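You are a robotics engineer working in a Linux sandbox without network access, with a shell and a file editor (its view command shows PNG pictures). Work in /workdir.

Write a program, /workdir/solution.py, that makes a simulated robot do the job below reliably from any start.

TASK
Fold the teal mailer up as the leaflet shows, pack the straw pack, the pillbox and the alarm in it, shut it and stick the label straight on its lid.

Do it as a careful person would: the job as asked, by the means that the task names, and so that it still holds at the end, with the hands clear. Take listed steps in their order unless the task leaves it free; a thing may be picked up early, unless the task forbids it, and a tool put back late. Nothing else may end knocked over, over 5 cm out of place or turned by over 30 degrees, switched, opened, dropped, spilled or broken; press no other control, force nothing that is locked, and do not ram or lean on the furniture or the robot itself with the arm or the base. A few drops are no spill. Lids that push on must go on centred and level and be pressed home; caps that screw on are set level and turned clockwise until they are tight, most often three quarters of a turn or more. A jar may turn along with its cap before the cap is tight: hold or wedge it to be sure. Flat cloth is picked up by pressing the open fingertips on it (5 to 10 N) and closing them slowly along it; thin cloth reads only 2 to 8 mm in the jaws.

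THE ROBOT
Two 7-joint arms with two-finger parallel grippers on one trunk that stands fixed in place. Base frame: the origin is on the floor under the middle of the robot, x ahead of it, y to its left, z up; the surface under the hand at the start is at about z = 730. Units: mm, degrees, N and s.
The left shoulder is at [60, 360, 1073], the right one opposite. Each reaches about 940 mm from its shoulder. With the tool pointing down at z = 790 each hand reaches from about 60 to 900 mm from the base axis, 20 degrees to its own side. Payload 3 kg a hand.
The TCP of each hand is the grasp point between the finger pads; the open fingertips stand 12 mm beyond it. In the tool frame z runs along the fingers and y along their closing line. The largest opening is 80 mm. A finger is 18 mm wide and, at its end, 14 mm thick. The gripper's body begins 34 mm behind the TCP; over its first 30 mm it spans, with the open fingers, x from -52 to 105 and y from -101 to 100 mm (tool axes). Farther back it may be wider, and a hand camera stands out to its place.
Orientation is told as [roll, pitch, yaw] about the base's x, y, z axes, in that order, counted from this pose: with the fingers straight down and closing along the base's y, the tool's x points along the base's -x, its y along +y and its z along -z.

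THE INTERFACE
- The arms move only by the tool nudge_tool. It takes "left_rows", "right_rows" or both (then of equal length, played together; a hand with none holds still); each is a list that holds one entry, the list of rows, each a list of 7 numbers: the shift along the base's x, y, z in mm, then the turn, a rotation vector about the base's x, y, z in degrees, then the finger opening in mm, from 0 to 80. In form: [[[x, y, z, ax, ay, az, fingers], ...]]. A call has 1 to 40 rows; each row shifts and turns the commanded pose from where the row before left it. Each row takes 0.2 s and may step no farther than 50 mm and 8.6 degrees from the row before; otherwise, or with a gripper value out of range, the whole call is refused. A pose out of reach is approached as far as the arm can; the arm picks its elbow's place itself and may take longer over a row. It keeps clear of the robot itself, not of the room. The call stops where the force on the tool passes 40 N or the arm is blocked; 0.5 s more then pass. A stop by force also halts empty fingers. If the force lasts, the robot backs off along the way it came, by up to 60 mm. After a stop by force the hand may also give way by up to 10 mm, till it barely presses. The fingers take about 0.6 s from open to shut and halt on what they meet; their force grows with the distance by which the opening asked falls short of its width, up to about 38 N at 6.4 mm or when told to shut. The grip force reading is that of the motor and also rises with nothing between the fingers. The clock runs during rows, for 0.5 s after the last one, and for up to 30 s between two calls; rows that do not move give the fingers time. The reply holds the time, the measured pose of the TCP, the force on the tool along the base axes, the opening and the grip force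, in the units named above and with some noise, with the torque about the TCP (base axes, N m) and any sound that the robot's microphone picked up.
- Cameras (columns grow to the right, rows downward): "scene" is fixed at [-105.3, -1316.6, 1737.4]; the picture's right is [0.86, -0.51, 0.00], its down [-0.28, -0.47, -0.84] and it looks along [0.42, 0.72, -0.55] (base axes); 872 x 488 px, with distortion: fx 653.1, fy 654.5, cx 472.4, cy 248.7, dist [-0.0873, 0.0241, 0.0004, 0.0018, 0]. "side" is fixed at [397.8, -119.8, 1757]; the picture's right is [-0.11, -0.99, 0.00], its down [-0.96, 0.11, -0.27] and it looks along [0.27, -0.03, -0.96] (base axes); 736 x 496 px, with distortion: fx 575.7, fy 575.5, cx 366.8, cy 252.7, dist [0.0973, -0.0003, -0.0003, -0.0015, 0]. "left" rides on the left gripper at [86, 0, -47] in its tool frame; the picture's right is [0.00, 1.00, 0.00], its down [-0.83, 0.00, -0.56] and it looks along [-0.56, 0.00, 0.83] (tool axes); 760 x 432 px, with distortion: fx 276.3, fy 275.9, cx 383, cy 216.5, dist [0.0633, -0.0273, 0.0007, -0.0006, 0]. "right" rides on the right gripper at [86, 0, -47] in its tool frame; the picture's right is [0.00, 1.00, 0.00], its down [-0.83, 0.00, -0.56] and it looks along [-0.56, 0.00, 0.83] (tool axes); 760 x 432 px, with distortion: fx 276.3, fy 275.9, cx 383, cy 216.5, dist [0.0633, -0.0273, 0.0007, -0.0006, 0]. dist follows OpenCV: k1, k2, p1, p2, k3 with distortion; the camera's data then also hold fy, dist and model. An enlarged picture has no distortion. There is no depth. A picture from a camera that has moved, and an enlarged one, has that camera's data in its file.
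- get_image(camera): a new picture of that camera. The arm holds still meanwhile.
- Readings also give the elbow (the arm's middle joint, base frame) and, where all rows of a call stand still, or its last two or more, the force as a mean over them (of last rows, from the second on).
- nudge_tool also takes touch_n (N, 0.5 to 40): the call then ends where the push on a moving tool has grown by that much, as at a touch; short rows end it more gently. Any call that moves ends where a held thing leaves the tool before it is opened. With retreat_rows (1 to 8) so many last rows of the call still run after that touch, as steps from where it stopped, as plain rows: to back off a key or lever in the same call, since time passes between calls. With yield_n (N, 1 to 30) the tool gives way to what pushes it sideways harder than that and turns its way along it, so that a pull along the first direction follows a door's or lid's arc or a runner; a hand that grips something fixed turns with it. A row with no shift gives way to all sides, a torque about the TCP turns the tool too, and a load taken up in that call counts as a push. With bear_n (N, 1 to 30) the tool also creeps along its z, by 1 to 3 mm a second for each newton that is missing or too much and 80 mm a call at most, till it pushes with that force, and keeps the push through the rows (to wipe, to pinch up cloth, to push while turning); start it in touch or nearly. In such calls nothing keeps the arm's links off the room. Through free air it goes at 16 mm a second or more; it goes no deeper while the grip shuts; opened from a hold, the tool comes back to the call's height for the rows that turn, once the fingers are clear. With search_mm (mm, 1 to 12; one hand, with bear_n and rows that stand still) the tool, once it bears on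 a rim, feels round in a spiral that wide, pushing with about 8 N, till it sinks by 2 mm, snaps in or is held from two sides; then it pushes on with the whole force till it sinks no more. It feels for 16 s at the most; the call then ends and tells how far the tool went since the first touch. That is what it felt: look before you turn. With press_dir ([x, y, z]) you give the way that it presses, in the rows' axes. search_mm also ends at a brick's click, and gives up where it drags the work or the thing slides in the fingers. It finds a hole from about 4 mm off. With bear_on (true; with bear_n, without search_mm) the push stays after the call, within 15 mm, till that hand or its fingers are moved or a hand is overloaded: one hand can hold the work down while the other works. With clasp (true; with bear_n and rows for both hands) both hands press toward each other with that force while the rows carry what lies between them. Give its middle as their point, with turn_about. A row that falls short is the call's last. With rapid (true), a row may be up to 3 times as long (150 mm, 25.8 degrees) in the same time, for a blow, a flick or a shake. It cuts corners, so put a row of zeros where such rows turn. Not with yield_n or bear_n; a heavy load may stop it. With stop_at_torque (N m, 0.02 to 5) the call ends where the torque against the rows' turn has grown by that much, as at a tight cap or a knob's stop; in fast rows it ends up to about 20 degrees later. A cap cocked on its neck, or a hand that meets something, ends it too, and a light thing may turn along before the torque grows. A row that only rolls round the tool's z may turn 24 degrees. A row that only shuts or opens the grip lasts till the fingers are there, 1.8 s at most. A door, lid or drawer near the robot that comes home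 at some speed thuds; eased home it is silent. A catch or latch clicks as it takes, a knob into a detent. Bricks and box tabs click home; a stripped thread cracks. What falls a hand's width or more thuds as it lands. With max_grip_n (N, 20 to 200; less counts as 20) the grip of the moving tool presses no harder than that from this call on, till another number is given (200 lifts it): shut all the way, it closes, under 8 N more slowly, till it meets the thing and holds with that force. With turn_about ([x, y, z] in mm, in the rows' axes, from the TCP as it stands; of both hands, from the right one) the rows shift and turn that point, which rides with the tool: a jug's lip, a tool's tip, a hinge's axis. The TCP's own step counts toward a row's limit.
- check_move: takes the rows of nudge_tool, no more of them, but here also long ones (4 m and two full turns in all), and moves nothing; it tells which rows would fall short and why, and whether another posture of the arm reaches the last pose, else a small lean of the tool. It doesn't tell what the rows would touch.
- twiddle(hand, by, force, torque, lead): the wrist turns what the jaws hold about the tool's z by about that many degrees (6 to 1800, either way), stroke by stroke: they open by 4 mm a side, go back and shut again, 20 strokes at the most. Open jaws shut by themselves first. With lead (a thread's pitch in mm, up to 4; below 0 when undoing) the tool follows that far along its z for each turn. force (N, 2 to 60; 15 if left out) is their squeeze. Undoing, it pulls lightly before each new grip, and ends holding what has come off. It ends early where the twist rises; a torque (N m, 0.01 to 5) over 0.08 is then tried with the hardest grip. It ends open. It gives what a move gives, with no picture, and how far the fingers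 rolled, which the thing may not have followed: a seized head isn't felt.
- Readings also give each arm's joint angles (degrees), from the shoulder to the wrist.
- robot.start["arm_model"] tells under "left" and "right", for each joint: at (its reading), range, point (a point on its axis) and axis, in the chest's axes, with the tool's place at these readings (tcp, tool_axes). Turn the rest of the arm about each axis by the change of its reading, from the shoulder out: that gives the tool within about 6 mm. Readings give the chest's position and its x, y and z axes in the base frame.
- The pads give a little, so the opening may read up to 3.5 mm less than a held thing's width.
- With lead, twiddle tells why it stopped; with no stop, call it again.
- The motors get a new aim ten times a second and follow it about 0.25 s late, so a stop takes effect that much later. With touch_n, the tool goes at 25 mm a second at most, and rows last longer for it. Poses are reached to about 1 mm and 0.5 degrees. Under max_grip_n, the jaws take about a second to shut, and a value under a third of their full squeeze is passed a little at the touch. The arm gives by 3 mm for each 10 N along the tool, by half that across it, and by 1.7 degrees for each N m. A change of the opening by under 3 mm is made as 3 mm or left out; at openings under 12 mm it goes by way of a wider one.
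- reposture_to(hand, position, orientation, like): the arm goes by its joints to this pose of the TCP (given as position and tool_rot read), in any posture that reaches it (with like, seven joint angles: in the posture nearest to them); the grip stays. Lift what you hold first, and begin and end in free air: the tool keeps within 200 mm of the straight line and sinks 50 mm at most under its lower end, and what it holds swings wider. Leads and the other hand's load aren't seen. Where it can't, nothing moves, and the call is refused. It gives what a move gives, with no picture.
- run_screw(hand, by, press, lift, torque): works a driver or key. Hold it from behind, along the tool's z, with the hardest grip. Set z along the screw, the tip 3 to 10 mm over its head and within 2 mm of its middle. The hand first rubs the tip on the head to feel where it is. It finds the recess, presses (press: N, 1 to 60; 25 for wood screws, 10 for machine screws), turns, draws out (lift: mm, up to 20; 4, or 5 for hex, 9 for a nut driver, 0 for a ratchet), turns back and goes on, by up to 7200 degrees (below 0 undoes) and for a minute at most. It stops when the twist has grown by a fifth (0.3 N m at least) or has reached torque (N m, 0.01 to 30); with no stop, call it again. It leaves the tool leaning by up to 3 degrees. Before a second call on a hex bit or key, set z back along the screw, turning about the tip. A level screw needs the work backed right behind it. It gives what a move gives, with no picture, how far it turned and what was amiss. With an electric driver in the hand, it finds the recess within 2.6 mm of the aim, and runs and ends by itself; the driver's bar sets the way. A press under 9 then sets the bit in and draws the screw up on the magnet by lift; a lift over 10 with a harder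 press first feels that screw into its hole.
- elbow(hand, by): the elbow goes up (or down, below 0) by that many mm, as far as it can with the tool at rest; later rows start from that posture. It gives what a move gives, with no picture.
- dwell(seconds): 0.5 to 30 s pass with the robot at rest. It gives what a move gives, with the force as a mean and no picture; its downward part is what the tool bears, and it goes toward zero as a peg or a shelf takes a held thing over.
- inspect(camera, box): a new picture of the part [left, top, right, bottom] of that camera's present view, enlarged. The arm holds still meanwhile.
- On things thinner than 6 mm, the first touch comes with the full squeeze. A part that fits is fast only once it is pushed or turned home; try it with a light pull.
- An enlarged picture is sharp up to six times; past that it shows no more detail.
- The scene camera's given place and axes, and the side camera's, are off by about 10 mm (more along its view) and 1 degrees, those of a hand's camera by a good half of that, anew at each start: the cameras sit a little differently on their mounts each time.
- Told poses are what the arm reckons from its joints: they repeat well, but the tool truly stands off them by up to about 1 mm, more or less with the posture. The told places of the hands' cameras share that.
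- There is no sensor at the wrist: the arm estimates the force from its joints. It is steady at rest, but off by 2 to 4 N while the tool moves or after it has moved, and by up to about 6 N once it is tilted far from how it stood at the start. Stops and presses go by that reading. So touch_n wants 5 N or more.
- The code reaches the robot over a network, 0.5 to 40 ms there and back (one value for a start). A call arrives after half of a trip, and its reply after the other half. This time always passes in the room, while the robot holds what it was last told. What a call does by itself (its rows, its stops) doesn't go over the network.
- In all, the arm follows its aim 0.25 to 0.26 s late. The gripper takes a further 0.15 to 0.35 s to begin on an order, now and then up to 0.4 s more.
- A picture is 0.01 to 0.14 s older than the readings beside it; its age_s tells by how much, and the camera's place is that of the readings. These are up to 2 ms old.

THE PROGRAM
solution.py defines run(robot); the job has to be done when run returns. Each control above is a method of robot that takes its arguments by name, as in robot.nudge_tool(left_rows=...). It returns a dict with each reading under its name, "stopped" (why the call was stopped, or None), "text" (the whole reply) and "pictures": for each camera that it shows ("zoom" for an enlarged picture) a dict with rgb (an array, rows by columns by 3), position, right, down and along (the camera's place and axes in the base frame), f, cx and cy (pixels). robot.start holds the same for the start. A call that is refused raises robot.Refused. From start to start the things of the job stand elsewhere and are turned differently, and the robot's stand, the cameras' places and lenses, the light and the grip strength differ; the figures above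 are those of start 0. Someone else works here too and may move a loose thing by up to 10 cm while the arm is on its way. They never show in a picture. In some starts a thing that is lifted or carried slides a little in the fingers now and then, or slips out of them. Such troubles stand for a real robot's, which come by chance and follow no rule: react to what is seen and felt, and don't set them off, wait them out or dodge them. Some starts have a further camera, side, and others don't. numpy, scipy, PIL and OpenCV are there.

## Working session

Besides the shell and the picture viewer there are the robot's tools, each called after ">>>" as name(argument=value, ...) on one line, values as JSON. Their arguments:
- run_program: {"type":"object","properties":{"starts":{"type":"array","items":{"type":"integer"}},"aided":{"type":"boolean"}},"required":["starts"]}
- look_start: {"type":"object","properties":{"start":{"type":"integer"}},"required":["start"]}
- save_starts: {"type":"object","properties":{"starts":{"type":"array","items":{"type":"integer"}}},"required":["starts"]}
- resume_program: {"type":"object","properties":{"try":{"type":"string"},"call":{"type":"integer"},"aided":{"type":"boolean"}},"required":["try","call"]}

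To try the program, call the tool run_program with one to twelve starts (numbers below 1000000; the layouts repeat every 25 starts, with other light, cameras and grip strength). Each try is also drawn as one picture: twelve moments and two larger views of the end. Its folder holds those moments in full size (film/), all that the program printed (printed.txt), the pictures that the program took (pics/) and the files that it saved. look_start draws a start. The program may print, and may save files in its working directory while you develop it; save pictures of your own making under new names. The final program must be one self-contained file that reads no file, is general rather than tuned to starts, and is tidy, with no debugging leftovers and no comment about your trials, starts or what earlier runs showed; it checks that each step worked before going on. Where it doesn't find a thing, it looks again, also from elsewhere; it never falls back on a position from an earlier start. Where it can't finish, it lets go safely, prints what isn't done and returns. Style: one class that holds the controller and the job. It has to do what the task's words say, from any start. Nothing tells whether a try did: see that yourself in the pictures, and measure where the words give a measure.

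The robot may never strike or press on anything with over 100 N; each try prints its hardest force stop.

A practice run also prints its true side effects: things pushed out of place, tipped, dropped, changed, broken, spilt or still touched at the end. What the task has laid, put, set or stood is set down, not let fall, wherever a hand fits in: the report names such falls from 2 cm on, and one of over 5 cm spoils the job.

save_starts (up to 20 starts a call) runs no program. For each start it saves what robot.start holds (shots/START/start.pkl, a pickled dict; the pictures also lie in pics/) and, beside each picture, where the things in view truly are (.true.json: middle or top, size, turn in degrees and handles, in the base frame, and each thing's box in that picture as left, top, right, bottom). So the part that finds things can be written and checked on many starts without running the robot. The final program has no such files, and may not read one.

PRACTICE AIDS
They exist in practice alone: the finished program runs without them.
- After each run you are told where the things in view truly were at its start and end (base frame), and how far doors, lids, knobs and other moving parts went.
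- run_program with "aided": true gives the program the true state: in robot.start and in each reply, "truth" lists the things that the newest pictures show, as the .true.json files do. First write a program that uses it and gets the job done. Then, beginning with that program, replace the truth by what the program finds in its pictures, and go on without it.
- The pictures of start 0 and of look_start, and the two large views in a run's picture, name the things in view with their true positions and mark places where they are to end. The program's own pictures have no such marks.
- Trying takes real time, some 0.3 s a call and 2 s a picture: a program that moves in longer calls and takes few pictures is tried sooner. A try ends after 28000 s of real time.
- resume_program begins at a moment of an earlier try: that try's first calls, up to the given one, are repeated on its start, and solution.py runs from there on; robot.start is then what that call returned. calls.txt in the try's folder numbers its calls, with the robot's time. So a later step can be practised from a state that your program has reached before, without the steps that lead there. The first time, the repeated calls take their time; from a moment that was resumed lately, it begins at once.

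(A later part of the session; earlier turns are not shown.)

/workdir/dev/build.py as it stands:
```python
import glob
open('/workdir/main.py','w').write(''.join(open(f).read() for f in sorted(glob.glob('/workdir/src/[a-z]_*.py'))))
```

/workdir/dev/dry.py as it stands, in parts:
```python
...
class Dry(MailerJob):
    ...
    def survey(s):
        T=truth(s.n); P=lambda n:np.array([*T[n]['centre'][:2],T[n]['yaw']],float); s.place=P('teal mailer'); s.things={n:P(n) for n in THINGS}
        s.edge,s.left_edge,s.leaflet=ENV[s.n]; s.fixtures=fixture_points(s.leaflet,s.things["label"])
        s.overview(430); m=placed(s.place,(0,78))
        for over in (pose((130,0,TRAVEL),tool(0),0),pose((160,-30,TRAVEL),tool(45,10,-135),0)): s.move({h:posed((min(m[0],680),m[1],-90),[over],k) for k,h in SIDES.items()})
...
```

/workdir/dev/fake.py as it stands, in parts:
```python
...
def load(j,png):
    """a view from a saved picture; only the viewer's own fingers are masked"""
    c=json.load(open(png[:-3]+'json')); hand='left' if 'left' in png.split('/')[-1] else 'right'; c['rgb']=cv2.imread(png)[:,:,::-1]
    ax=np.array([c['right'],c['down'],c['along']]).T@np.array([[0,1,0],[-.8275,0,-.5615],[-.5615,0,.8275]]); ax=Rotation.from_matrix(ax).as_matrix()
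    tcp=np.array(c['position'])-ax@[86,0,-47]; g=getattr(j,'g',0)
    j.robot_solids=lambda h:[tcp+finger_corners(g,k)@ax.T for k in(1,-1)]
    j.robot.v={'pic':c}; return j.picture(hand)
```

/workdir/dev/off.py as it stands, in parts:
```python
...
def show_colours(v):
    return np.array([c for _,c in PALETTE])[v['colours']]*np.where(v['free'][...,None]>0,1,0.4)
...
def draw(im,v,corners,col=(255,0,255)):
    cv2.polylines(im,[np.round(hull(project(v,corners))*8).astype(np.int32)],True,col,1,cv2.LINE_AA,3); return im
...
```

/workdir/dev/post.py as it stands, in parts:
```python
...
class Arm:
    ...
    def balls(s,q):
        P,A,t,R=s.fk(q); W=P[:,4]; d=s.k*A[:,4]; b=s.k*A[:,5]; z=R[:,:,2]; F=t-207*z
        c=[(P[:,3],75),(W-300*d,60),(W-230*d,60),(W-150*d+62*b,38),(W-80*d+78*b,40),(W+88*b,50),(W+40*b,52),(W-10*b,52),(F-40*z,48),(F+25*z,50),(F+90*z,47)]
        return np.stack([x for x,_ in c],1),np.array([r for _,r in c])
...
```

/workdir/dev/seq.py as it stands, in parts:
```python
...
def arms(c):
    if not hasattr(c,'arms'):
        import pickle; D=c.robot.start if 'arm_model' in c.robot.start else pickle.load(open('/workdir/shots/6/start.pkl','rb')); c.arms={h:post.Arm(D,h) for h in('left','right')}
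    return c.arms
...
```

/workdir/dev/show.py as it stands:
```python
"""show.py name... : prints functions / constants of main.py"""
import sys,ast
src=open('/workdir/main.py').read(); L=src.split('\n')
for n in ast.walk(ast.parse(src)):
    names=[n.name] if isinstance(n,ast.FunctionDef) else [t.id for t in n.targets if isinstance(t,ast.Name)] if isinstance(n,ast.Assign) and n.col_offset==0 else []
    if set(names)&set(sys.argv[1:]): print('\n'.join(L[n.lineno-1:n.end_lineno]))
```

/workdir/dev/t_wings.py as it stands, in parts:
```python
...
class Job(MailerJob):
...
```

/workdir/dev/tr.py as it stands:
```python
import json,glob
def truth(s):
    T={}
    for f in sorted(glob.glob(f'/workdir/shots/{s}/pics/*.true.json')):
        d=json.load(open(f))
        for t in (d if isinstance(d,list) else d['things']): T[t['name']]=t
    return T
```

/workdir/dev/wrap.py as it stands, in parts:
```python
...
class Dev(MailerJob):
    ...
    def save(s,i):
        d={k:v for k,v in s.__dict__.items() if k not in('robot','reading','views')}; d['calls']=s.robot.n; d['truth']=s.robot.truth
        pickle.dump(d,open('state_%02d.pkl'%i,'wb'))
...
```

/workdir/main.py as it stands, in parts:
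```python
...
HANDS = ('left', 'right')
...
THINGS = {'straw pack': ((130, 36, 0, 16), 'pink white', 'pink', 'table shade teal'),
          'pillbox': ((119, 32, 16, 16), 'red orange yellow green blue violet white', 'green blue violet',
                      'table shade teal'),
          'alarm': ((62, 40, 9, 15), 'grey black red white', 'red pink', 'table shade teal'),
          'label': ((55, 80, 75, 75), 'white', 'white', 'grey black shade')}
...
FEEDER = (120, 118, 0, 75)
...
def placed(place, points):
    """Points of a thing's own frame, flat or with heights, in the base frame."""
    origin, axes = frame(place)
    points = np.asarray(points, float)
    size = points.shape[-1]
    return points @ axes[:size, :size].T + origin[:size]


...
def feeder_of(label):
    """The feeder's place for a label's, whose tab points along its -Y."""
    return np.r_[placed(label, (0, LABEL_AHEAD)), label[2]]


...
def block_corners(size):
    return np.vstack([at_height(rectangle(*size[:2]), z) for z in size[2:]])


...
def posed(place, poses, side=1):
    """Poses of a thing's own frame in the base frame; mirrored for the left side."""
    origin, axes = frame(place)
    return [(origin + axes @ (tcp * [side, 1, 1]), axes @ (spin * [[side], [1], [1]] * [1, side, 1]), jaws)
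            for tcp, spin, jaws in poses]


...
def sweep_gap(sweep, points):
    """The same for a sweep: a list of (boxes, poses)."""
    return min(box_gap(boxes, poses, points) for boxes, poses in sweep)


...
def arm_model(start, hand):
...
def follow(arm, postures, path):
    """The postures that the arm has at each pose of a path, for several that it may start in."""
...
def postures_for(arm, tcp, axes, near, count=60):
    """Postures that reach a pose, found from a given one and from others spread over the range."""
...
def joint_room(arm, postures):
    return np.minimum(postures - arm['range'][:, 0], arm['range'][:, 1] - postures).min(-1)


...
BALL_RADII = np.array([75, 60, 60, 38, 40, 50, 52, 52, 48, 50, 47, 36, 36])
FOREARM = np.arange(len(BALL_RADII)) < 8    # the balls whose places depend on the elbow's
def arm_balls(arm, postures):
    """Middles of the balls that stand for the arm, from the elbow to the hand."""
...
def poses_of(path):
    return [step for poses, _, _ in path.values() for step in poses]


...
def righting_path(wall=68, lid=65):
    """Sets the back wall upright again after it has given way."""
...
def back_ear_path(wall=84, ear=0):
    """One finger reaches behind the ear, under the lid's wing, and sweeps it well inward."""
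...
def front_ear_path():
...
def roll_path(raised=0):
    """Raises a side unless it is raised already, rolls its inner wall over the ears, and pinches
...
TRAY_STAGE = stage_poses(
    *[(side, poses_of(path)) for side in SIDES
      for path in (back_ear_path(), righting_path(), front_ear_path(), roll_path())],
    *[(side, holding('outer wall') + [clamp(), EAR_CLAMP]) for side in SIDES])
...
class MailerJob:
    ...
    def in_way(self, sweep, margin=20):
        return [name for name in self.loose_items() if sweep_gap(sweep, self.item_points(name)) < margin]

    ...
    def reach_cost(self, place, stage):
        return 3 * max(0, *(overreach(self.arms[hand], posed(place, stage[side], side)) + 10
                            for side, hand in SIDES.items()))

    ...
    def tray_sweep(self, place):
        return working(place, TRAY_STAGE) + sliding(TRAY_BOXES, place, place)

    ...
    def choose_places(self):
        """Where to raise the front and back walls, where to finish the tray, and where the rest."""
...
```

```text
truly, at the end (base frame, mm): teal mailer middle [474.0, -2.0, 731.0], turned -89.0 degrees; straw pack middle [478.0, -2.0, 741.0], turned 90.0 degrees; teal mailer inside top [478.0, -2.0, 733.0], turned -89.0 degrees; pillbox middle [477.0, -2.0, 757.0], turned -89.0 degrees; alarm middle [475.0, 3.0, 772.0], turned -88.0 degrees; label middle [475.0, -23.0, 794.0], turned -88.0 degrees; teal mailer right wall top middle [475.0, -92.0, 794.0], turned to 93.6 degrees (shut 90.0, open 0.0); teal mailer left wall top middle [473.0, 88.0, 794.0], turned to 90.8 degrees (shut 90.0, open 0.0); teal mailer right lid wing middle [476.0, -84.0, 769.0], turned to 90.5 degrees (shut 90.0, open 0.0); teal mailer right outer wall middle [475.0,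 -96.0, 763.0], turned to 89.6 degrees (shut 90.0, open 0.0); teal mailer left lid wing middle [474.0, 78.0, 769.0], turned to 94.3 degrees (shut 90.0, open 0.0); teal mailer left outer wall middle [473.0, 92.0, 763.0], turned to 89.6 degrees (shut 90.0, open 0.0); teal mailer right inner wall middle [475.0, -88.0, 763.0], turned to 85.7 degrees (shut 90.0, open 0.0); teal mailer left inner wall middle [473.0, 84.0, 764.0], turned to 88.5 degrees (shut 90.0, open 0.0); teal mailer right front ear middle [445.0, -92.0, 762.0], turned to 89.5 degrees (shut 90.0, open 0.0); teal mailer right back ear middle [503.0, -92.0, 761.0], turned to 89.5 degrees (shut 90.0, open 0.0)
truly, parts that move: teal mailer right outer wall turns from 90 (shut) to 0 (open) degrees: -0 at the start, -0.1 to 90.5 on the way, 89.6 at the end; teal mailer right front ear turns from 90 (shut) to 0 (open) degrees: -0 at the start, -25.3 to 158.4 on the way, 89.5 at the end; teal mailer right wall top turns from 90 (shut) to 0 (open) degrees: -0 at the start, -0 to 93.9 on the way, 93.6 at the end; teal mailer right inner wall turns from 90 (shut) to 0 (open) degrees: -0 at the start, -0 to 117.5 on the way, 85.7 at the end; teal mailer right back ear turns from 90 (shut) to 0 (open) degrees: 0 at the start, -10.8 to 149.8 on the way, 89.5 at the end; teal mailer front wall turns from 90 (shut) to 0 (open) degrees: 0 at the start, 0 to 145.5 on the way, 89.3 at the end; teal mailer back wall turns from 90 (shut) to 0 (open) degrees: -0 at the start, -0 to 146.7 on the way, 91.1 at the end; teal mailer right lid wing turns from 90 (shut) to 0 (open) degrees: 0 at the start, 0 to 156.3 on the way, 90.5 at the end
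The mailer is folded, packed, shut and labelled.

start 2292: the program ran to its end; ended at 1253 s after 588 calls; force stops 0; side effects: none; picture: runs/101_start2292/film.png
truly, at the start (base frame, mm): teal mailer middle [469.0, -168.0, 731.0], turned -135.0 degrees; straw pack middle [446.0, 132.0, 738.0], turned -14.0 degrees; teal mailer inside top [472.0, -171.0, 733.0], turned -135.0 degrees; pillbox middle [647.0, 236.0, 738.0], turned 92.0 degrees; alarm middle [611.0, 102.0, 737.0], turned 12.0 degrees; label middle [529.0, -496.0, 805.0], turned -121.0 degrees; teal mailer lid middle [586.0, -283.0, 731.0], turned to -0.0 degrees (shut 90.0, open 0.0); teal mailer right lid wing middle [513.0, -358.0, 731.0], turned to 0.0 degrees (shut 90.0, open 0.0); teal mailer tuck flap middle [642.0, -338.0, 731.0], turned to -0.0 degrees (shut 90.0, open 0.0); teal mailer back wall middle [529.0, -226.0, 731.0], turned to -0.0 degrees (shut 90.0, open 0.0); teal mailer right back ear middle [448.0, -305.0, 731.0], turned to 0.0 degrees (shut 90.0, open 0.0); teal mailer left lid wing middle [660.0, -208.0, 731.0], turned to 0.0 degrees (shut 90.0, open 0.0); teal mailer left inner wall middle [605.0, -30.0, 731.0], turned to -0.0 degrees (shut 90.0, open 0.0); label feeder middle [566.0, -518.0, 767.0], turned -121.0 degrees; teal mailer left front ear middle [490.0, -30.0, 731.0], turned to -0.0 degrees (shut 90.0, open 0.0); teal mailer left wall top middle [581.0, -54.0, 731.0], turned to -0.0 degrees (shut 90.0, open 0.0)
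truly, at the end (base frame, mm): teal mailer middle [476.0, -2.0, 731.0], turned -89.0 degrees; straw pack middle [481.0, 0.0, 741.0], turned -89.0 degrees; teal mailer inside top [480.0, -2.0, 733.0], turned -89.0 degrees; pillbox middle [480.0, 0.0, 757.0], turned 91.0 degrees; alarm middle [479.0, 5.0, 772.0], turned 91.0 degrees; label middle [476.0, -24.0, 794.0], turned -89.0 degrees; teal mailer left wall top middle [475.0, 88.0, 794.0], turned to 92.1 degrees (shut 90.0, open 0.0); teal mailer right wall top middle [477.0, -92.0, 794.0], turned to 93.8 degrees (shut 90.0, open 0.0); teal mailer left lid wing middle [477.0, 79.0, 769.0], turned to 92.5 degrees (shut 90.0, open 0.0); teal mailer right lid wing middle [479.0, -82.0, 769.0], turned to 95.0 degrees (shut 90.0, open 0.0); teal mailer left outer wall middle [475.0, 92.0, 763.0], turned to 89.6 degrees (shut 90.0, open 0.0); teal mailer right outer wall middle [477.0, -95.0, 763.0], turned to 89.6 degrees (shut 90.0, open 0.0); teal mailer left inner wall middle [475.0, 85.0, 764.0], turned to 87.3 degrees (shut 90.0, open 0.0); teal mailer right inner wall middle [477.0, -88.0, 763.0], turned to 85.6 degrees (shut 90.0, open 0.0); teal mailer right front ear middle [448.0, -92.0, 762.0], turned to 89.5 degrees (shut 90.0, open 0.0); teal mailer left front ear middle [446.0, 88.0, 762.0], turned to 89.5 degrees (shut 90.0, open 0.0)
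truly, parts that move: teal mailer lid turns from 90 (shut) to 0 (open) degrees: -0 at the start, -100.2 to 91.5 on the way, 91.5 at the end; teal mailer right lid wing turns from 90 (shut) to 0 (open) degrees: 0 at the start, -1.4 to 160 on the way, 95 at the end; teal mailer tuck flap turns from 90 (shut) to 0 (open) degrees: -0 at the start, -0.7 to 117.5 on the way, 88.1 at the end; teal mailer back wall turns from 90 (shut) to 0 (open) degrees: -0 at the start, -0 to 145.3 on the way, 91.1 at the end; teal mailer right back ear turns from 90 (shut) to 0 (open) degrees: 0 at the start, -8.5 to 152.5 on the way, 89.5 at the end; teal mailer left lid wing turns from 90 (shut) to 0 (open) degrees: 0 at the start, -3.4 to 155.8 on the way, 92.5 at the end; teal mailer left inner wall turns from 90 (shut) to 0 (open) degrees: -0 at the start, -0 to 106.3 on the way, 87.3 at the end; teal mailer left front ear turns from 90 (shut) to 0 (open) degrees: -0 at the start, -21.3 to 156.7 on the way, 89.5 at the end
The mailer is folded, packed, shut and labelled.
```

View /workdir/runs/101_start2048/film.png

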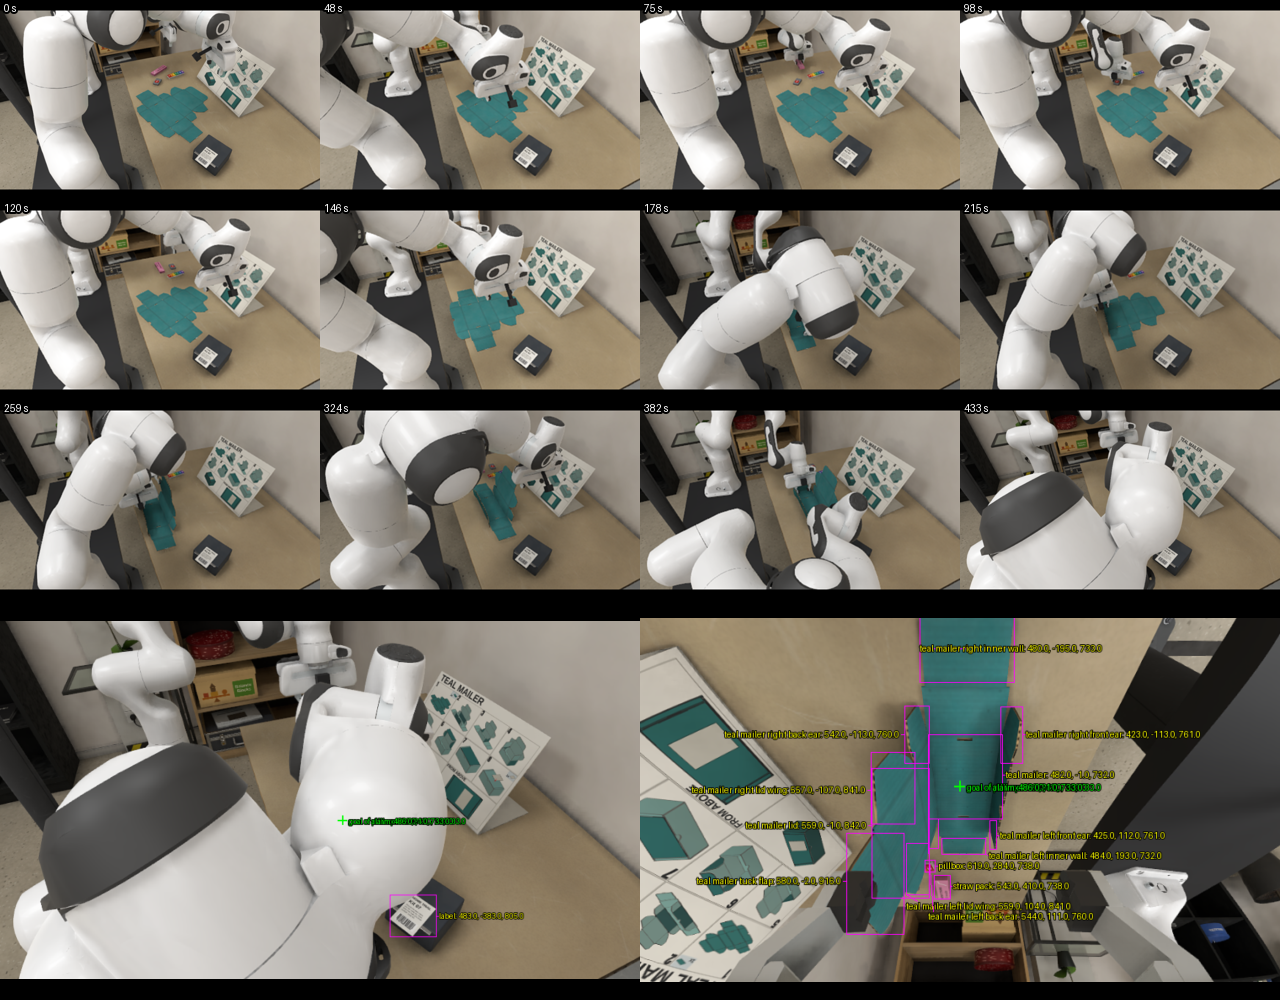

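```bash
cd /workdir; sed -n '95,215p' runs/101_start2048/calls.txt | tr '\n' ';'; echo; ls runs/101_start2048/pics | grep png | tr '\n' ' '; ls runs/101_start2048/film; echo; ls runs/101_start2184/pics | grep png | tail -22 | tr '\n' ' '; sed -n '140,260p' src/g_plan.py
```

```text
95 210.7 s reposture_to;96 213.9 s nudge_tool;97 215.2 s nudge_tool;98 216.9 s nudge_tool;99 219.9 s nudge_tool;100 221.6 s nudge_tool;101 225.9 s nudge_tool;102 227.9 s nudge_tool;103 230.0 s nudge_tool;104 236.0 s nudge_tool;105 242.1 s nudge_tool;106 252.6 s dwell;107 259.0 s nudge_tool;108 269.5 s dwell;109 272.0 s nudge_tool;110 274.2 s nudge_tool;111 275.3 s nudge_tool;112 277.2 s nudge_tool;113 278.9 s nudge_tool;114 279.7 s nudge_tool;115 281.4 s nudge_tool;116 282.6 s nudge_tool;117 284.5 s nudge_tool;118 286.2 s nudge_tool;119 286.3 s get_image;120 286.4 s get_image;121 288.4 s nudge_tool;122 290.2 s reposture_to;123 291.9 s reposture_to;124 293.6 s reposture_to;125 295.5 s reposture_to;126 299.4 s nudge_tool;127 300.7 s nudge_tool;128 302.5 s nudge_tool;129 305.2 s nudge_tool;130 306.9 s nudge_tool;131 308.1 s nudge_tool;132 309.8 s nudge_tool;133 311.2 s nudge_tool;134 311.2 s get_image;135 311.3 s get_image;136 313.8 s nudge_tool;137 317.4 s reposture_to;138 319.3 s reposture_to;139 320.7 s reposture_to;140 322.6 s reposture_to;141 324.1 s reposture_to;142 325.7 s reposture_to;143 329.0 s nudge_tool;144 330.0 s nudge_tool;145 331.1 s nudge_tool;146 332.6 s nudge_tool;147 334.4 s nudge_tool;148 335.5 s nudge_tool;149 338.2 s nudge_tool;150 339.9 s nudge_tool;151 341.0 s nudge_tool;152 343.4 s nudge_tool;153 344.3 s nudge_tool;154 344.4 s get_image;155 344.6 s get_image;156 346.4 s nudge_tool;157 347.9 s reposture_to;158 348.8 s reposture_to;159 351.4 s nudge_tool;160 352.3 s nudge_tool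;161 353.4 s nudge_tool;162 354.9 s nudge_tool;163 356.7 s nudge_tool;164 358.3 s nudge_tool;165 361.0 s nudge_tool;166 362.8 s nudge_tool;167 364.1 s nudge_tool;168 366.4 s nudge_tool;169 367.8 s nudge_tool;170 367.9 s get_image;171 368.0 s get_image;172 369.7 s nudge_tool;173 372.8 s nudge_tool;174 373.8 s nudge_tool;175 374.9 s nudge_tool;176 376.4 s nudge_tool;177 378.2 s nudge_tool;178 379.5 s nudge_tool;179 382.1 s nudge_tool;180 383.9 s nudge_tool;181 385.0 s nudge_tool;182 387.3 s nudge_tool;183 388.3 s nudge_tool;184 388.3 s get_image;185 388.5 s get_image;186 390.2 s nudge_tool;187 391.9 s reposture_to;188 394.6 s nudge_tool;189 395.5 s nudge_tool;190 396.6 s nudge_tool;191 398.1 s nudge_tool;192 399.9 s nudge_tool;193 401.0 s nudge_tool;194 403.7 s nudge_tool;195 405.4 s nudge_tool;196 406.7 s nudge_tool;197 409.0 s nudge_tool;198 410.0 s nudge_tool;199 410.0 s get_image;200 410.2 s get_image;201 412.2 s nudge_tool;202 415.5 s nudge_tool;203 416.5 s nudge_tool;204 417.6 s nudge_tool;205 419.1 s nudge_tool;206 420.9 s nudge_tool;207 422.0 s nudge_tool;208 424.7 s nudge_tool;209 426.4 s nudge_tool;210 427.6 s nudge_tool;211 429.9 s nudge_tool;212 430.8 s nudge_tool;213 430.9 s get_image;214 431.0 s get_image;215 432.5 s nudge_tool;
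000_left.png 000_right.png 000_scene.png 000_side.png 003_left.png 004_right.png 007_left.png 008_right.png 011_left.png 012_right.png 014_left.png 015_right.png 018_left.png 019_right.png 024_left.png 026_left.png 040_left.png 041_right.png 046_left.png 049_left.png 063_left.png 064_right.png 084_left.png 085_right.png 109_left.png 110_right.png 145_left.png 146_right.png 162_left.png 163_right.png 184_left.png 185_right.png 201_left.png 202_right.png 216_left.png 217_right.png 232_left.png 233_right.png 247_left.png 248_right.png 00_0s.png
01_48s.png
02_75s.png
03_98s.png
04_120s.png
05_146s.png
06_178s.png
07_215s.png
08_259s.png
09_324s.png
10_382s.png
11_433s.png

502_left.png 504_left.png 510_left.png 511_right.png 518_left.png 519_right.png 527_left.png 529_left.png 535_left.png 536_right.png 543_left.png 544_right.png 563_left.png 564_right.png 595_left.png 596_right.png 598_right.png 606_left.png 619_left.png 620_right.png 654_left.png 655_right.png         """How near the hand comes to the mailer in the best grip on an item."""
        return box_gap(HAND_BOXES, descent(self.things[name], self.best_grip(name, mailer)[0]), mailer)

    def footprint(self):
        """Boxes round the mailer once its back wall stands."""
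        return TRAY_BOXES[1:] if self.rolled() else TRAY_BOXES

    def rolled(self):
        return all(self.fold[name] > 45 and name not in self.bent for name in ('left outer wall', 'right outer wall'))

    def place_aside(self, name):
        """A place for the mailer that leaves the hand room to grip an item."""
        obstacles = [self.fixtures, *map(self.item_points, self.loose_items())]

        def cost(place):
            sweep = sliding(self.footprint(), self.place, place)
            return (3 * shortfall(self.grip_room(name, self.mailer(place)), 25)
                    + 0.05 * np.linalg.norm(place - self.place)
                    + 5 * sum(shortfall(sweep_gap(sweep, points), 15) for points in obstacles))

        places = [self.place + (x, y, 0) for x in (-80, -40, 0, 40, 80) for y in range(-160, 161, 40)]
        return min((place for place in places if max(420, self.edge + 60) < place[0] < 640), key=cost)

    def parking_place(self, name, grip, sweep):
        """A place for an item that is out of the way, and where it can be gripped for packing."""
        size, around, later = THINGS[name][0], self.surroundings(name, self.mailer()), self.open_mailer()
        plain_grips = [way for way, _, awkward in grips_for(name) if not awkward]

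        def cost(place):
            points = block_points(place, size)
            crowd = box_gap(np.array([block_corners(size)[[0, 6]]]), [(*frame(place), 0)], around)
            return (3 * max(0, 35 - sweep_gap(sweep, points)) + 2 * max(0, 45 - crowd)
                    + 3 * max(0, self.edge + 30 - points[:, 0].min(), points[:, 1].max() + 30 - self.left_edge)
                    + self.grip_cost(place, grip, around) + 0.2 * max(0, place[0] - 700)
                    + min(self.grip_cost(place, way, later, 30) for way in plain_grips)
                    + 0.02 * np.hypot(*offset_to(self.things[name], place)[:2]))

        places = [np.array([x, y, yaw]) for x in np.arange(self.edge + 50, 800, 30)
                  for y in np.arange(self.left_edge - 50, 100, -25) for yaw in (0, 90, 180, 270)]
        return min((place for place in places if abs(heading('left', frame(place)[1] @ grip[1])) < 100), key=cost)
```

View /workdir/runs/101_start2048/film/10_382s.png

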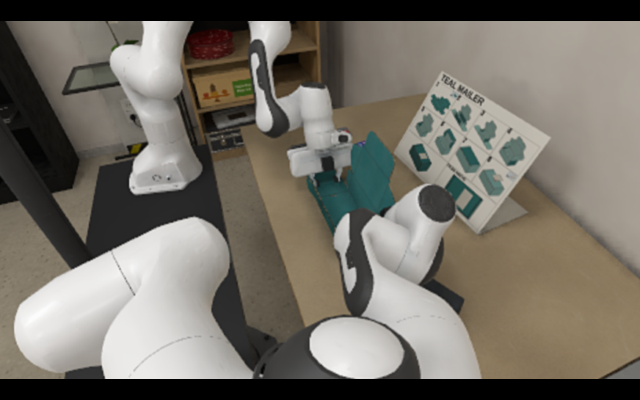

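```bash
cd /workdir/dev; python show.py HAND_BOXES LOADED_BOXES BALL_RADII FOREARM box_gap sweep_gap arm_balls fixture_points feeder_of overreach sliding TRAY_BOXES 2>&1 | head -150
```

```text
def feeder_of(label):
    """The feeder's place for a label's, whose tab points along its -Y."""
    return np.r_[placed(label, (0, LABEL_AHEAD)), label[2]]
HAND_BOXES = np.array([((-10, -19, -34), (10, 19, TIP)), ((-22, -101, -112), (22, 101, -34)),
                       ((-52, -14, -90), (0, 14, -45)), ((28, -17, -104), (112, 17, -45)),
                       ((-44, -44, -290), (44, 44, -105))], float)
LOADED_BOXES = np.vstack([HAND_BOXES, [((-85, -22, -8), (85, 22, TIP + 10))]])
TRAY_BOXES = np.array([((-228, -53, 0), (228, 53, 30)), ((-140, -70, 0), (140, 70, 70)),
                       ((-136, 0, 60), (136, 110, 150))], float)
def box_gap(boxes, poses, points):
    """How near some boxes, carried through poses, come to points; below zero they touch."""
    origins, axes, jaws = (np.array(column) for column in zip(*poses))
    local = (points - origins[:, None]) @ axes
    gaps = []
    for number, (low, high) in enumerate(boxes):
        half = (high - low) / 2 + (number == 0) * jaws[:, None, None] * [0, 0.5, 0]
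        gaps.append((np.abs(local - (low + high) / 2) - half).max(-1).min())
    return min(gaps)
def sweep_gap(sweep, points):
    """The same for a sweep: a list of (boxes, poses)."""
    return min(box_gap(boxes, poses, points) for boxes, poses in sweep)
def sliding(boxes, *places):
    """The sweep of the mailer along a route."""
    return [(boxes, [(*frame(place), 0) for leg in zip(places, places[1:]) for place in between(*leg)])]
def fixture_points(leaflet, label):
    """Points on the leaflet, on the feeder and round the label that juts out of it."""
    across, up = np.mgrid[0:1:22j, 0.03:1:12j].reshape(2, -1, 1)
    sheet = LEAFLET[0] + across * (LEAFLET[1] - LEAFLET[0]) + up * (LEAFLET[3] - LEAFLET[0])
    return np.vstack([placed(leaflet, sheet), block_points(feeder_of(label), FEEDER),
                      block_points(label, np.add(THINGS['label'][0], (16, 16, 0, 0)))])
def overreach(arm, poses):
    """By how much the wrist, in the worst of some poses, is too far from the shoulder or too near."""
    x, y, z = np.array([(tcp - arm['points'][0]) @ axes for tcp, axes, _ in poses]).T
    spans = np.hypot(np.hypot(x, y) - 88, z - 208)
    return max(spans.max() - 708, 262 - spans.min())
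BALL_RADII = np.array([75, 60, 60, 38, 40, 50, 52, 52, 48, 50, 47, 36, 36])
FOREARM = np.arange(len(BALL_RADII)) < 8    # the balls whose places depend on the elbow's
def arm_balls(arm, postures):
    """Middles of the balls that stand for the arm, from the elbow to the hand."""
    points, axes, tcp, spin = forward(arm, postures.reshape(-1, 7))
    wrist, along, bulge = points[:, 4], arm['sign'] * axes[:, 4], arm['sign'] * axes[:, 5]
    balls = [points[:, 3]]
    balls += [wrist - back * along + out * bulge for back, out in (
        (300, 0), (230, 0), (150, 62), (80, 78), (0, 88), (0, 40), (0, -10))]
    balls += [tcp + spin @ [0, y, -back] for y, back in ((0, 247), (0, 182), (0, 117), (70, 70), (-70, 70))]
    return np.stack(balls, 1).reshape(*postures.shape[:-1], len(BALL_RADII), 3)
```

>>> save_starts(starts=[2048])

```text
shots/2048: start.pkl, pics/000_scene.true.json, pics/000_right.true.json, pics/000_left.true.json, pics/000_side.true.json
```

```bash
cd /workdir/dev; cat dry.py; cat > t_2048.py <<'E'
from t_wings import *
for run,n in(('101_start2048',2048),('095_start1498',1498)):
    start=pickle.load(open('/workdir/shots/%d/start.pkl'%n,'rb'))
    j=Job(run); j.arms={h:arm_model(start,h) for h in HANDS}; j.survey(); j.choose_places()
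    print(run,j.things,j.edge,j.left_edge,j.leaflet,j.wall_place,j.tray_place,j.lid_place)
    for place in ([480,0,-90],[500,40,-90],[520,100,-90],[540,160,-90]):
        place=np.array(place); sw=j.tray_sweep(place)
        print(place,'reach %.0f'%j.reach_cost(place,TRAY_STAGE),'gap %.0f'%sweep_gap(sw,j.fixtures),j.in_way(sw))
        arm=j.arms['right']; q0=np.array(start['right_joint angles'])
        for name,path in(('ear',back_ear_path(84,-10)),('righting',righting_path()),('front',front_ear_path()),('roll',roll_path())):
            poses=posed(place,poses_of(path),1)
            P=postures_for(arm,*poses[0][:2],q0,200)
            passed=follow(arm,P,poses); balls=arm_balls(arm,passed); fa=balls[:,:,FOREARM]
            apart=cdist(fa.reshape(-1,3),j.fixtures).min(1).reshape(fa.shape[:3])-BALL_RADII[FOREARM]
            c=apart.min((0,2)); room=joint_room(arm,passed).min(0); ok=room>5
            print('    ',name,len(P),ok.sum(),'clear',np.percentile(c[ok],[0,25,50,75,100]) if ok.any() else None)
E
export OMP_NUM_THREADS=1 OPENBLAS_NUM_THREADS=1; python t_2048.py
```

```text
"""kinematic dry run: python dry.py layouts..."""
import sys,pickle,time,numpy as np; sys.path.insert(0,'/workdir'); sys.path.insert(0,'/workdir/dev')
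if __name__=='__main__' and len(sys.argv)>1 and sys.argv[1]=='b': exec(open('/workdir/dev/build.py').read()); sys.argv.pop(1)
from main import *; import main
from tr import truth
np.set_printoptions(precision=0,suppress=True,linewidth=200)
# edge,left,leaflet
ENV={0:(428,436,(928,-96,-100)),1:(382,586,(920,96,-93)),2:(428,486,(960,-56,-101)),3:(334,584,(848,96,-98)),4:(334,434,(788,-264,-86)),5:(384,638,(860,8,-92)),
6:(284,560,(745,-10,-72)),7:(334,500,(830,-140,-95)),8:(432,560,(900,60,-83)),9:(334,560,(830,20,-102)),10:(432,586,(944,-8,-86)),11:(432,560,(950,100,-88)),12:(384,534,(892,-72,-86)),
13:(334,600,(810,50,-95)),14:(430,486,(920,36,-87)),15:(384,480,(890,-30,-72)),16:(284,634,(788,104,-108)),17:(284,430,(790,-60,-82)),18:(384,480,(895,-90,-90)),19:(334,480,(840,-220,-97)),
20:(334,634,(868,144,-78)),21:(334,560,(860,-40,-100)),22:(430,434,(928,-56,-96)),23:(284,560,(770,-20,-85)),24:(384,400,(885,-140,-86))}
class Refused(Exception): pass
class Kin:
    Refused=Refused
    def __init__(s,n):
        s.start=pickle.load(open(f'/workdir/shots/{n}/start.pkl','rb')); s.arms={h:arm_model(s.start,h) for h in HANDS}; s.q={h:np.array(s.start[h+'_joint angles'],float) for h in HANDS}
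        s.g={h:80. for h in HANDS}; s.t=0; s.cmd={h:s.pose(h)[:2] for h in HANDS}; s.worst={}; s.job=None; s.width=0
    def pose(s,h):
        _,_,t,r=forward(s.arms[h],s.q[h][None]); return t[0],r[0],s.g[h]
    def reply(s):
        r={'stopped':None,'text':'click','t':s.t}
        for h in HANDS:
            t,R,g=s.pose(h); r[h+'_position']=t; r[h+'_tool_rot']=Rotation.from_matrix(R@TOOL_DOWN).as_euler('xyz',degrees=True); r[h+'_gripper_width']=max(g,2.7); r[h+'_joint angles']=s.q[h]; r[h+'_grasp_force']=0
        return r
    def low(s,k,v): s.worst[k]=min(s.worst.get(k,1e9),v)
    def check(s):
        j=s.job; P={h:s.pose(h) for h in HANDS}; B={h:arm_balls(s.arms[h],s.q[h]) for h in HANDS}
        s.low('arms',arm_gap(B['left'],B['right']))
        t,R,_=P['right']; pts=np.vstack([lo+(hi-lo)*GRID for lo,hi in HAND_BOXES[:4]])@R.T+t; s.low('hands',box_gap(HAND_BOXES[:4],[P['left']],pts))
        M=mailer_points(j.place,j.fold)
        for h in HANDS:
            s.low('room '+h[0],joint_room(s.arms[h],s.q[h])); s.low('reach '+h[0],-overreach(s.arms[h],[P[h]]))
            s.low('fix '+h[0],min(box_gap(HAND_BOXES,[P[h]],j.fixtures),(cdist(B[h][:8],j.fixtures).min(1)-BALL_RADII[:8]).min()))
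            s.low('link '+h[0],min((cdist(B[h][:8],M).min(1)-BALL_RADII[:8]).min(),(B[h][:8,2]-TABLE-BALL_RADII[:8]).min()))
            I=[j.item_points(n) for n in j.loose_items() if n!=j.target]
            if I: s.low('item '+h[0],box_gap(HAND_BOXES,[P[h]],np.vstack(I)))
    def nudge_tool(s,left_rows=None,right_rows=None,**k):
        rows={h:r[0] for h,r in(('left',left_rows),('right',right_rows)) if r}; n=len(next(iter(rows.values()))); assert 1<=n<=40,n
        for i in range(n):
            for h in rows:
                r=np.array(rows[h][i]); assert np.linalg.norm(r[:3])<=50 and np.linalg.norm(r[3:6])<=8.6 and 0<=r[6]<=80,r
                t,R=s.cmd[h]; t=t+r[:3]; R=turn(r[3:6])@R; s.cmd[h]=(t,R); s.g[h]=r[6]
                q=follow(s.arms[h],s.q[h][None],[(t,R,0)])[-1]; s.q[h]=step_toward(s.arms[h],q,t,R)[0]
            s.t+=.2
            if i%2==0 or i==n-1: s.check()
        s.t+=.5; return s.reply()
    def dwell(s,seconds): s.t+=seconds; return s.reply()
    def reposture_to(s,hand,position,orientation,like):
        s.q[hand]=np.array(like); s.cmd[hand]=s.pose(hand)[:2]; s.t+=3; s.low('posture',0); s.check(); return s.reply()
GRID=np.indices((3,5,3)).reshape(3,-1).T/[2,4,2]
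LIM={'arms':25,'hands':5,'room':5,'reach':-6,'fix':12,'link':15,'item':4,'posture':-1}
class Dry(MailerJob):
    target=None
    def survey(s):
        T=truth(s.n); P=lambda n:np.array([*T[n]['centre'][:2],T[n]['yaw']],float); s.place=P('teal mailer'); s.things={n:P(n) for n in THINGS}
        s.edge,s.left_edge,s.leaflet=ENV[s.n]; s.fixtures=fixture_points(s.leaflet,s.things["label"])
        s.overview(430); m=placed(s.place,(0,78))
        for over in (pose((130,0,TRAVEL),tool(0),0),pose((160,-30,TRAVEL),tool(45,10,-135),0)): s.move({h:posed((min(m[0],680),m[1],-90),[over],k) for k,h in SIDES.items()})
    def picture(s,h): return None
    def look(s,expected=()):
        s.fold.update(expected); s.bent.update(expected); s.rest(); s.target=None
    def find_thing(s,n,v,about=None): return s.things[n]
    def find_ear(s,ear):
        if 'back' in ear: s.fold['back wall']=68
        return 90
    def find_held(s,*a): return np.zeros(3)
    def holds(s,w): return True
    def touch_table(s,*h): s.felt={k:0 for k in HANDS}
    def pick_up(s,n):
        s.target=n; r=super().pick_up(n)
        if r[2]>0: s.notes.append('grip %s %d'%(n[:5],r[2]))
        return r
    def set_down(s,n,p,*a): s.notes.append('park %s %s'%(n[:5],p)); super().set_down(n,p,*a)
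    def push_blank(s,g): super().push_blank(g); s.notes.append('push %s'%s.place)
    def packed(s,n): s.stack+=16; del s.things[n]; return True
    def label_place(s): return np.zeros(3)
    def attempt(s,action,*a):
        def act():
            try: action()
            except RuntimeError as e: s.notes.append('ERR '+str(e)); raise
        super().attempt(act,*a)
def dry(n,last=99):
    k=Kin(n); j=Dry(k); j.n=n; k.job=j; j.notes=[]; t0=time.time(); out=[]
    for i,(what,f) in enumerate(j.steps()[:last]):
        k.worst={}
        try: f()
        except RuntimeError as e: out.append(f'   {i} FAILED {e} {j.notes}'); break
        bad=['%s %.0f'%(a,v) for a,v in k.worst.items() if v<LIM[a.split()[0]]]
        if bad or j.notes: out.append(f'   {i} {what[:22]}: '+', '.join(bad)+' | '+'; '.join(j.notes))
        j.notes=[]
    print(n,'edge',j.edge,'wall',j.wall_place,'tray',j.tray_place,'lid',j.lid_place,'t %.0f'%k.t,'real %.0f'%(time.time()-t0)); print('\n'.join(out),flush=True); return j
if __name__=='__main__':
    for n in sys.argv[1:]: dry(*map(int,n.split(':')))
101_start2048 {'straw pack': array([527.2, 373. ,  29. ]), 'pillbox': array([620., 282.,   9.]), 'alarm': array([476. , 248. ,  48.5]), 'label': array([ 808. , -632. ,  143.8])} 284.0 584.0 [762.   4. -82.] [364. -20. -90.] [480   0 -90] [480   0 -90]
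[480   0 -90] reach 0 gap 64 ['straw pack', 'alarm']
     ear 151 49 clear [276.7 277.3 290.2 319.8 350.5]
     righting 156 145 clear [204.2 210.3 232.3 258.4 271.6]
     front 157 101 clear [241.2 351.2 367.7 390.9 419.8]
     roll 156 108 clear [312.9 314.3 326.  362.4 394.7]
[500  40 -90] reach 0 gap 50 ['straw pack', 'pillbox', 'alarm']
     ear 146 65 clear [263.2 264.9 266.7 284.7 334.1]
     righting 157 146 clear [189.5 196.9 215.5 232.5 244.7]
     front 158 98 clear [314.3 336.9 347.4 370.3 394.5]
     roll 159 126 clear [300.1 304.1 316.8 357.4 369.7]
[520 100 -90] reach 7 gap 37 ['straw pack', 'pillbox', 'alarm']
     ear 150 117 clear [250.9 253.5 272.3 302.7 312.2]
     righting 158 147 clear [175.3 179.3 195.2 210.  218. ]
     front 149 115 clear [287.1 311.6 329.1 340.4 369.1]
     roll 158 128 clear [280.8 290.8 309.9 338.3 341.6]
[540 160 -90] reach 2 gap 39 ['straw pack', 'pillbox', 'alarm']
     ear 145 125 clear [222.3 241.3 255.4 278.6 285.5]
     righting 155 140 clear [161.7 164.1 173.2 186.7 191.4]
     front 142 121 clear [261.9 291.2 319.4 325.2 342.8]
     roll 157 129 clear [258.5 281.4 298.9 310.1 314. ]
095_start1498 {'straw pack': array([527., 374.,  30.]), 'pillbox': array([619.8, 282. ,   8. ]), 'alarm': array([475.5, 248.5,  46.5]), 'label': array([ 483.2, -383.5,  -64. ])} 284.0 584.0 [758.  12. -86.] [364. -20. -90.] [540 160 -90] [480   0 -90]
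[480   0 -90] reach 0 gap -14 ['straw pack', 'alarm']
     ear 152 49 clear [ 42.2  44.5 147.8 151.8 151.9]
     righting 156 145 clear [ 86.5 135.9 157.7 169.6 172.6]
     front 158 100 clear [ 78.1 114.4 166.6 222.3 228.2]
     roll 157 109 clear [ 51.3  99.6 127.8 130.5 131. ]
[500  40 -90] reach 0 gap -16 ['straw pack', 'pillbox', 'alarm']
     ear 145 65 clear [ 45.3  81.1 160.7 162.3 162.8]
     righting 158 146 clear [ 89.1 144.5 162.9 175.4 178.6]
     front 156 100 clear [ 95.7 123.8 169.8 238.2 243.4]
     roll 159 126 clear [ 50.3  96.3 130.6 140.1 141.5]
[520 100 -90] reach 7 gap 4 ['straw pack', 'pillbox', 'alarm']
     ear 150 118 clear [ 56.8 119.3 160.2 185.  186.6]
     righting 159 147 clear [ 99.6 165.4 168.1 175.1 185.3]
     front 150 115 clear [127.1 133.5 181.7 266.8 271.3]
     roll 158 128 clear [ 52.5 107.1 141.8 162.3 164.3]
[540 160 -90] reach 2 gap 39 ['straw pack', 'pillbox', 'alarm']
     ear 144 125 clear [ 90.  148.8 185.4 213.4 217.4]
     righting 152 138 clear [132.8 156.4 162.9 177.3 180.9]
     front 142 122 clear [162.5 171.7 221.7 295.6 299.9]
     roll 157 129 clear [ 66.5 122.6 157.9 187.6 190.3]
```

```bash
cd /workdir/dev; cat > t_2048b.py <<'E'
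from t_wings import *
class J(Job):
    def find_thing(s,name,views,about=None):
        s.V=views; r=super().find_thing(name,views,about); print(name,r); return r
j=J('101_start2048'); j.survey(); print(j.k,j.gains,j.mounts)
ims=[]
for v in j.V:
    im=np.ascontiguousarray(np.clip(v['rgb'],0,255).astype(np.uint8))
    for p,c in((j.things['label'],(255,0,255)),(np.array([483,-383,-64]),(0,255,0))):
        draw(im,v,placed(p,block_corners(THINGS['label'][0])),c); draw(im,v,placed(feeder_of(p),block_corners(FEEDER)),c)
    ims+=[im,show_colours(v)] if v['hand']=='right' else []
save('/tmp/a.png',ims)
E
export OMP_NUM_THREADS=1 OPENBLAS_NUM_THREADS=1; python t_2048b.py; python show.py name_colours coloured filled fit_solid colour_votes PLAN PALETTE plan_patch covered
```

```text
straw pack [527.2 373.   29. ]
pillbox [620. 282.   9.]
alarm [476.  248.   48.5]
label [ 808.  -632.   143.8]
8 {'left': array([0.9, 0.9, 0.9], dtype=float32), 'right': array([0.9, 0.9, 0.8], dtype=float32)} {'left': array([-0.2, -0.6,  0.2,  1.5, -1.6,  0.9]), 'right': array([ 0.4,  0.2, -0.1, -0.6,  2.2, -6.2])}
PALETTE = [(name, np.multiply(colour, light)) for name, colour in COLOURS.items()
           for light in LIGHTS.get(name, (1, 0.5, 0.27))]
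PLAN = np.mgrid[200.0:1100:PLAN_STEP, -700.0:750:PLAN_STEP].transpose(1, 2, 0)
def name_colours(rgb):
    """For each pixel, the number of the nearest in PALETTE; hue counts more than brightness."""
    def features(colours):
        logs = np.log(colours + 10)
        return logs - 0.72 * logs.mean(-1, keepdims=True)

    known = features(np.array([colour for _, colour in PALETTE], np.float32))
    seen = features(cv2.GaussianBlur(rgb, (0, 0), 0.7))
    return np.argmax(seen @ known.T - (known ** 2).sum(1) / 2, -1).astype(np.uint8)
def coloured(view, names):
    return np.array([name in names.split() for name, _ in PALETTE])[view['colours']]
def colour_votes(view, wanted, tolerated='grey'):
    """+1 where a view shows the wanted colours, 0 where tolerated ones or the robot, else -1."""
    return np.float32(np.where(coloured(view, wanted), 1, coloured(view, tolerated) - 1)) * view['free']
def covered(views, votes, corners):
    """The sum of the views' votes within the outline of a solid."""
    return sum(overlap(vote, [hull(project(view, corners))]) for view, vote in zip(views, votes))
def filled(views, colours, corners):
    """The share of a solid's visible outline that shows certain colours."""
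    shown = covered(views, [coloured(view, colours) * view['free'] for view in views], corners)
    return shown / max(150, covered(views, [view['free'] for view in views], corners))
def fit_solid(views, colours, corners_at, start, steps):
    """Finds the values for which a solid's outline covers certain colours best; and their share."""
    votes = [colour_votes(view, colours) for view in views]
    values, _ = climb(lambda values: covered(views, votes, corners_at(values)), start, steps, 5)
    return values, filled(views, colours, corners_at(values))
def plan_patch(length, width, yaw):
    """A rectangle as a filter on the grid of PLAN."""
    return paint((51, 51), [25 + placed((0, 0, yaw), rectangle(length, width))[:, ::-1] / PLAN_STEP])
```

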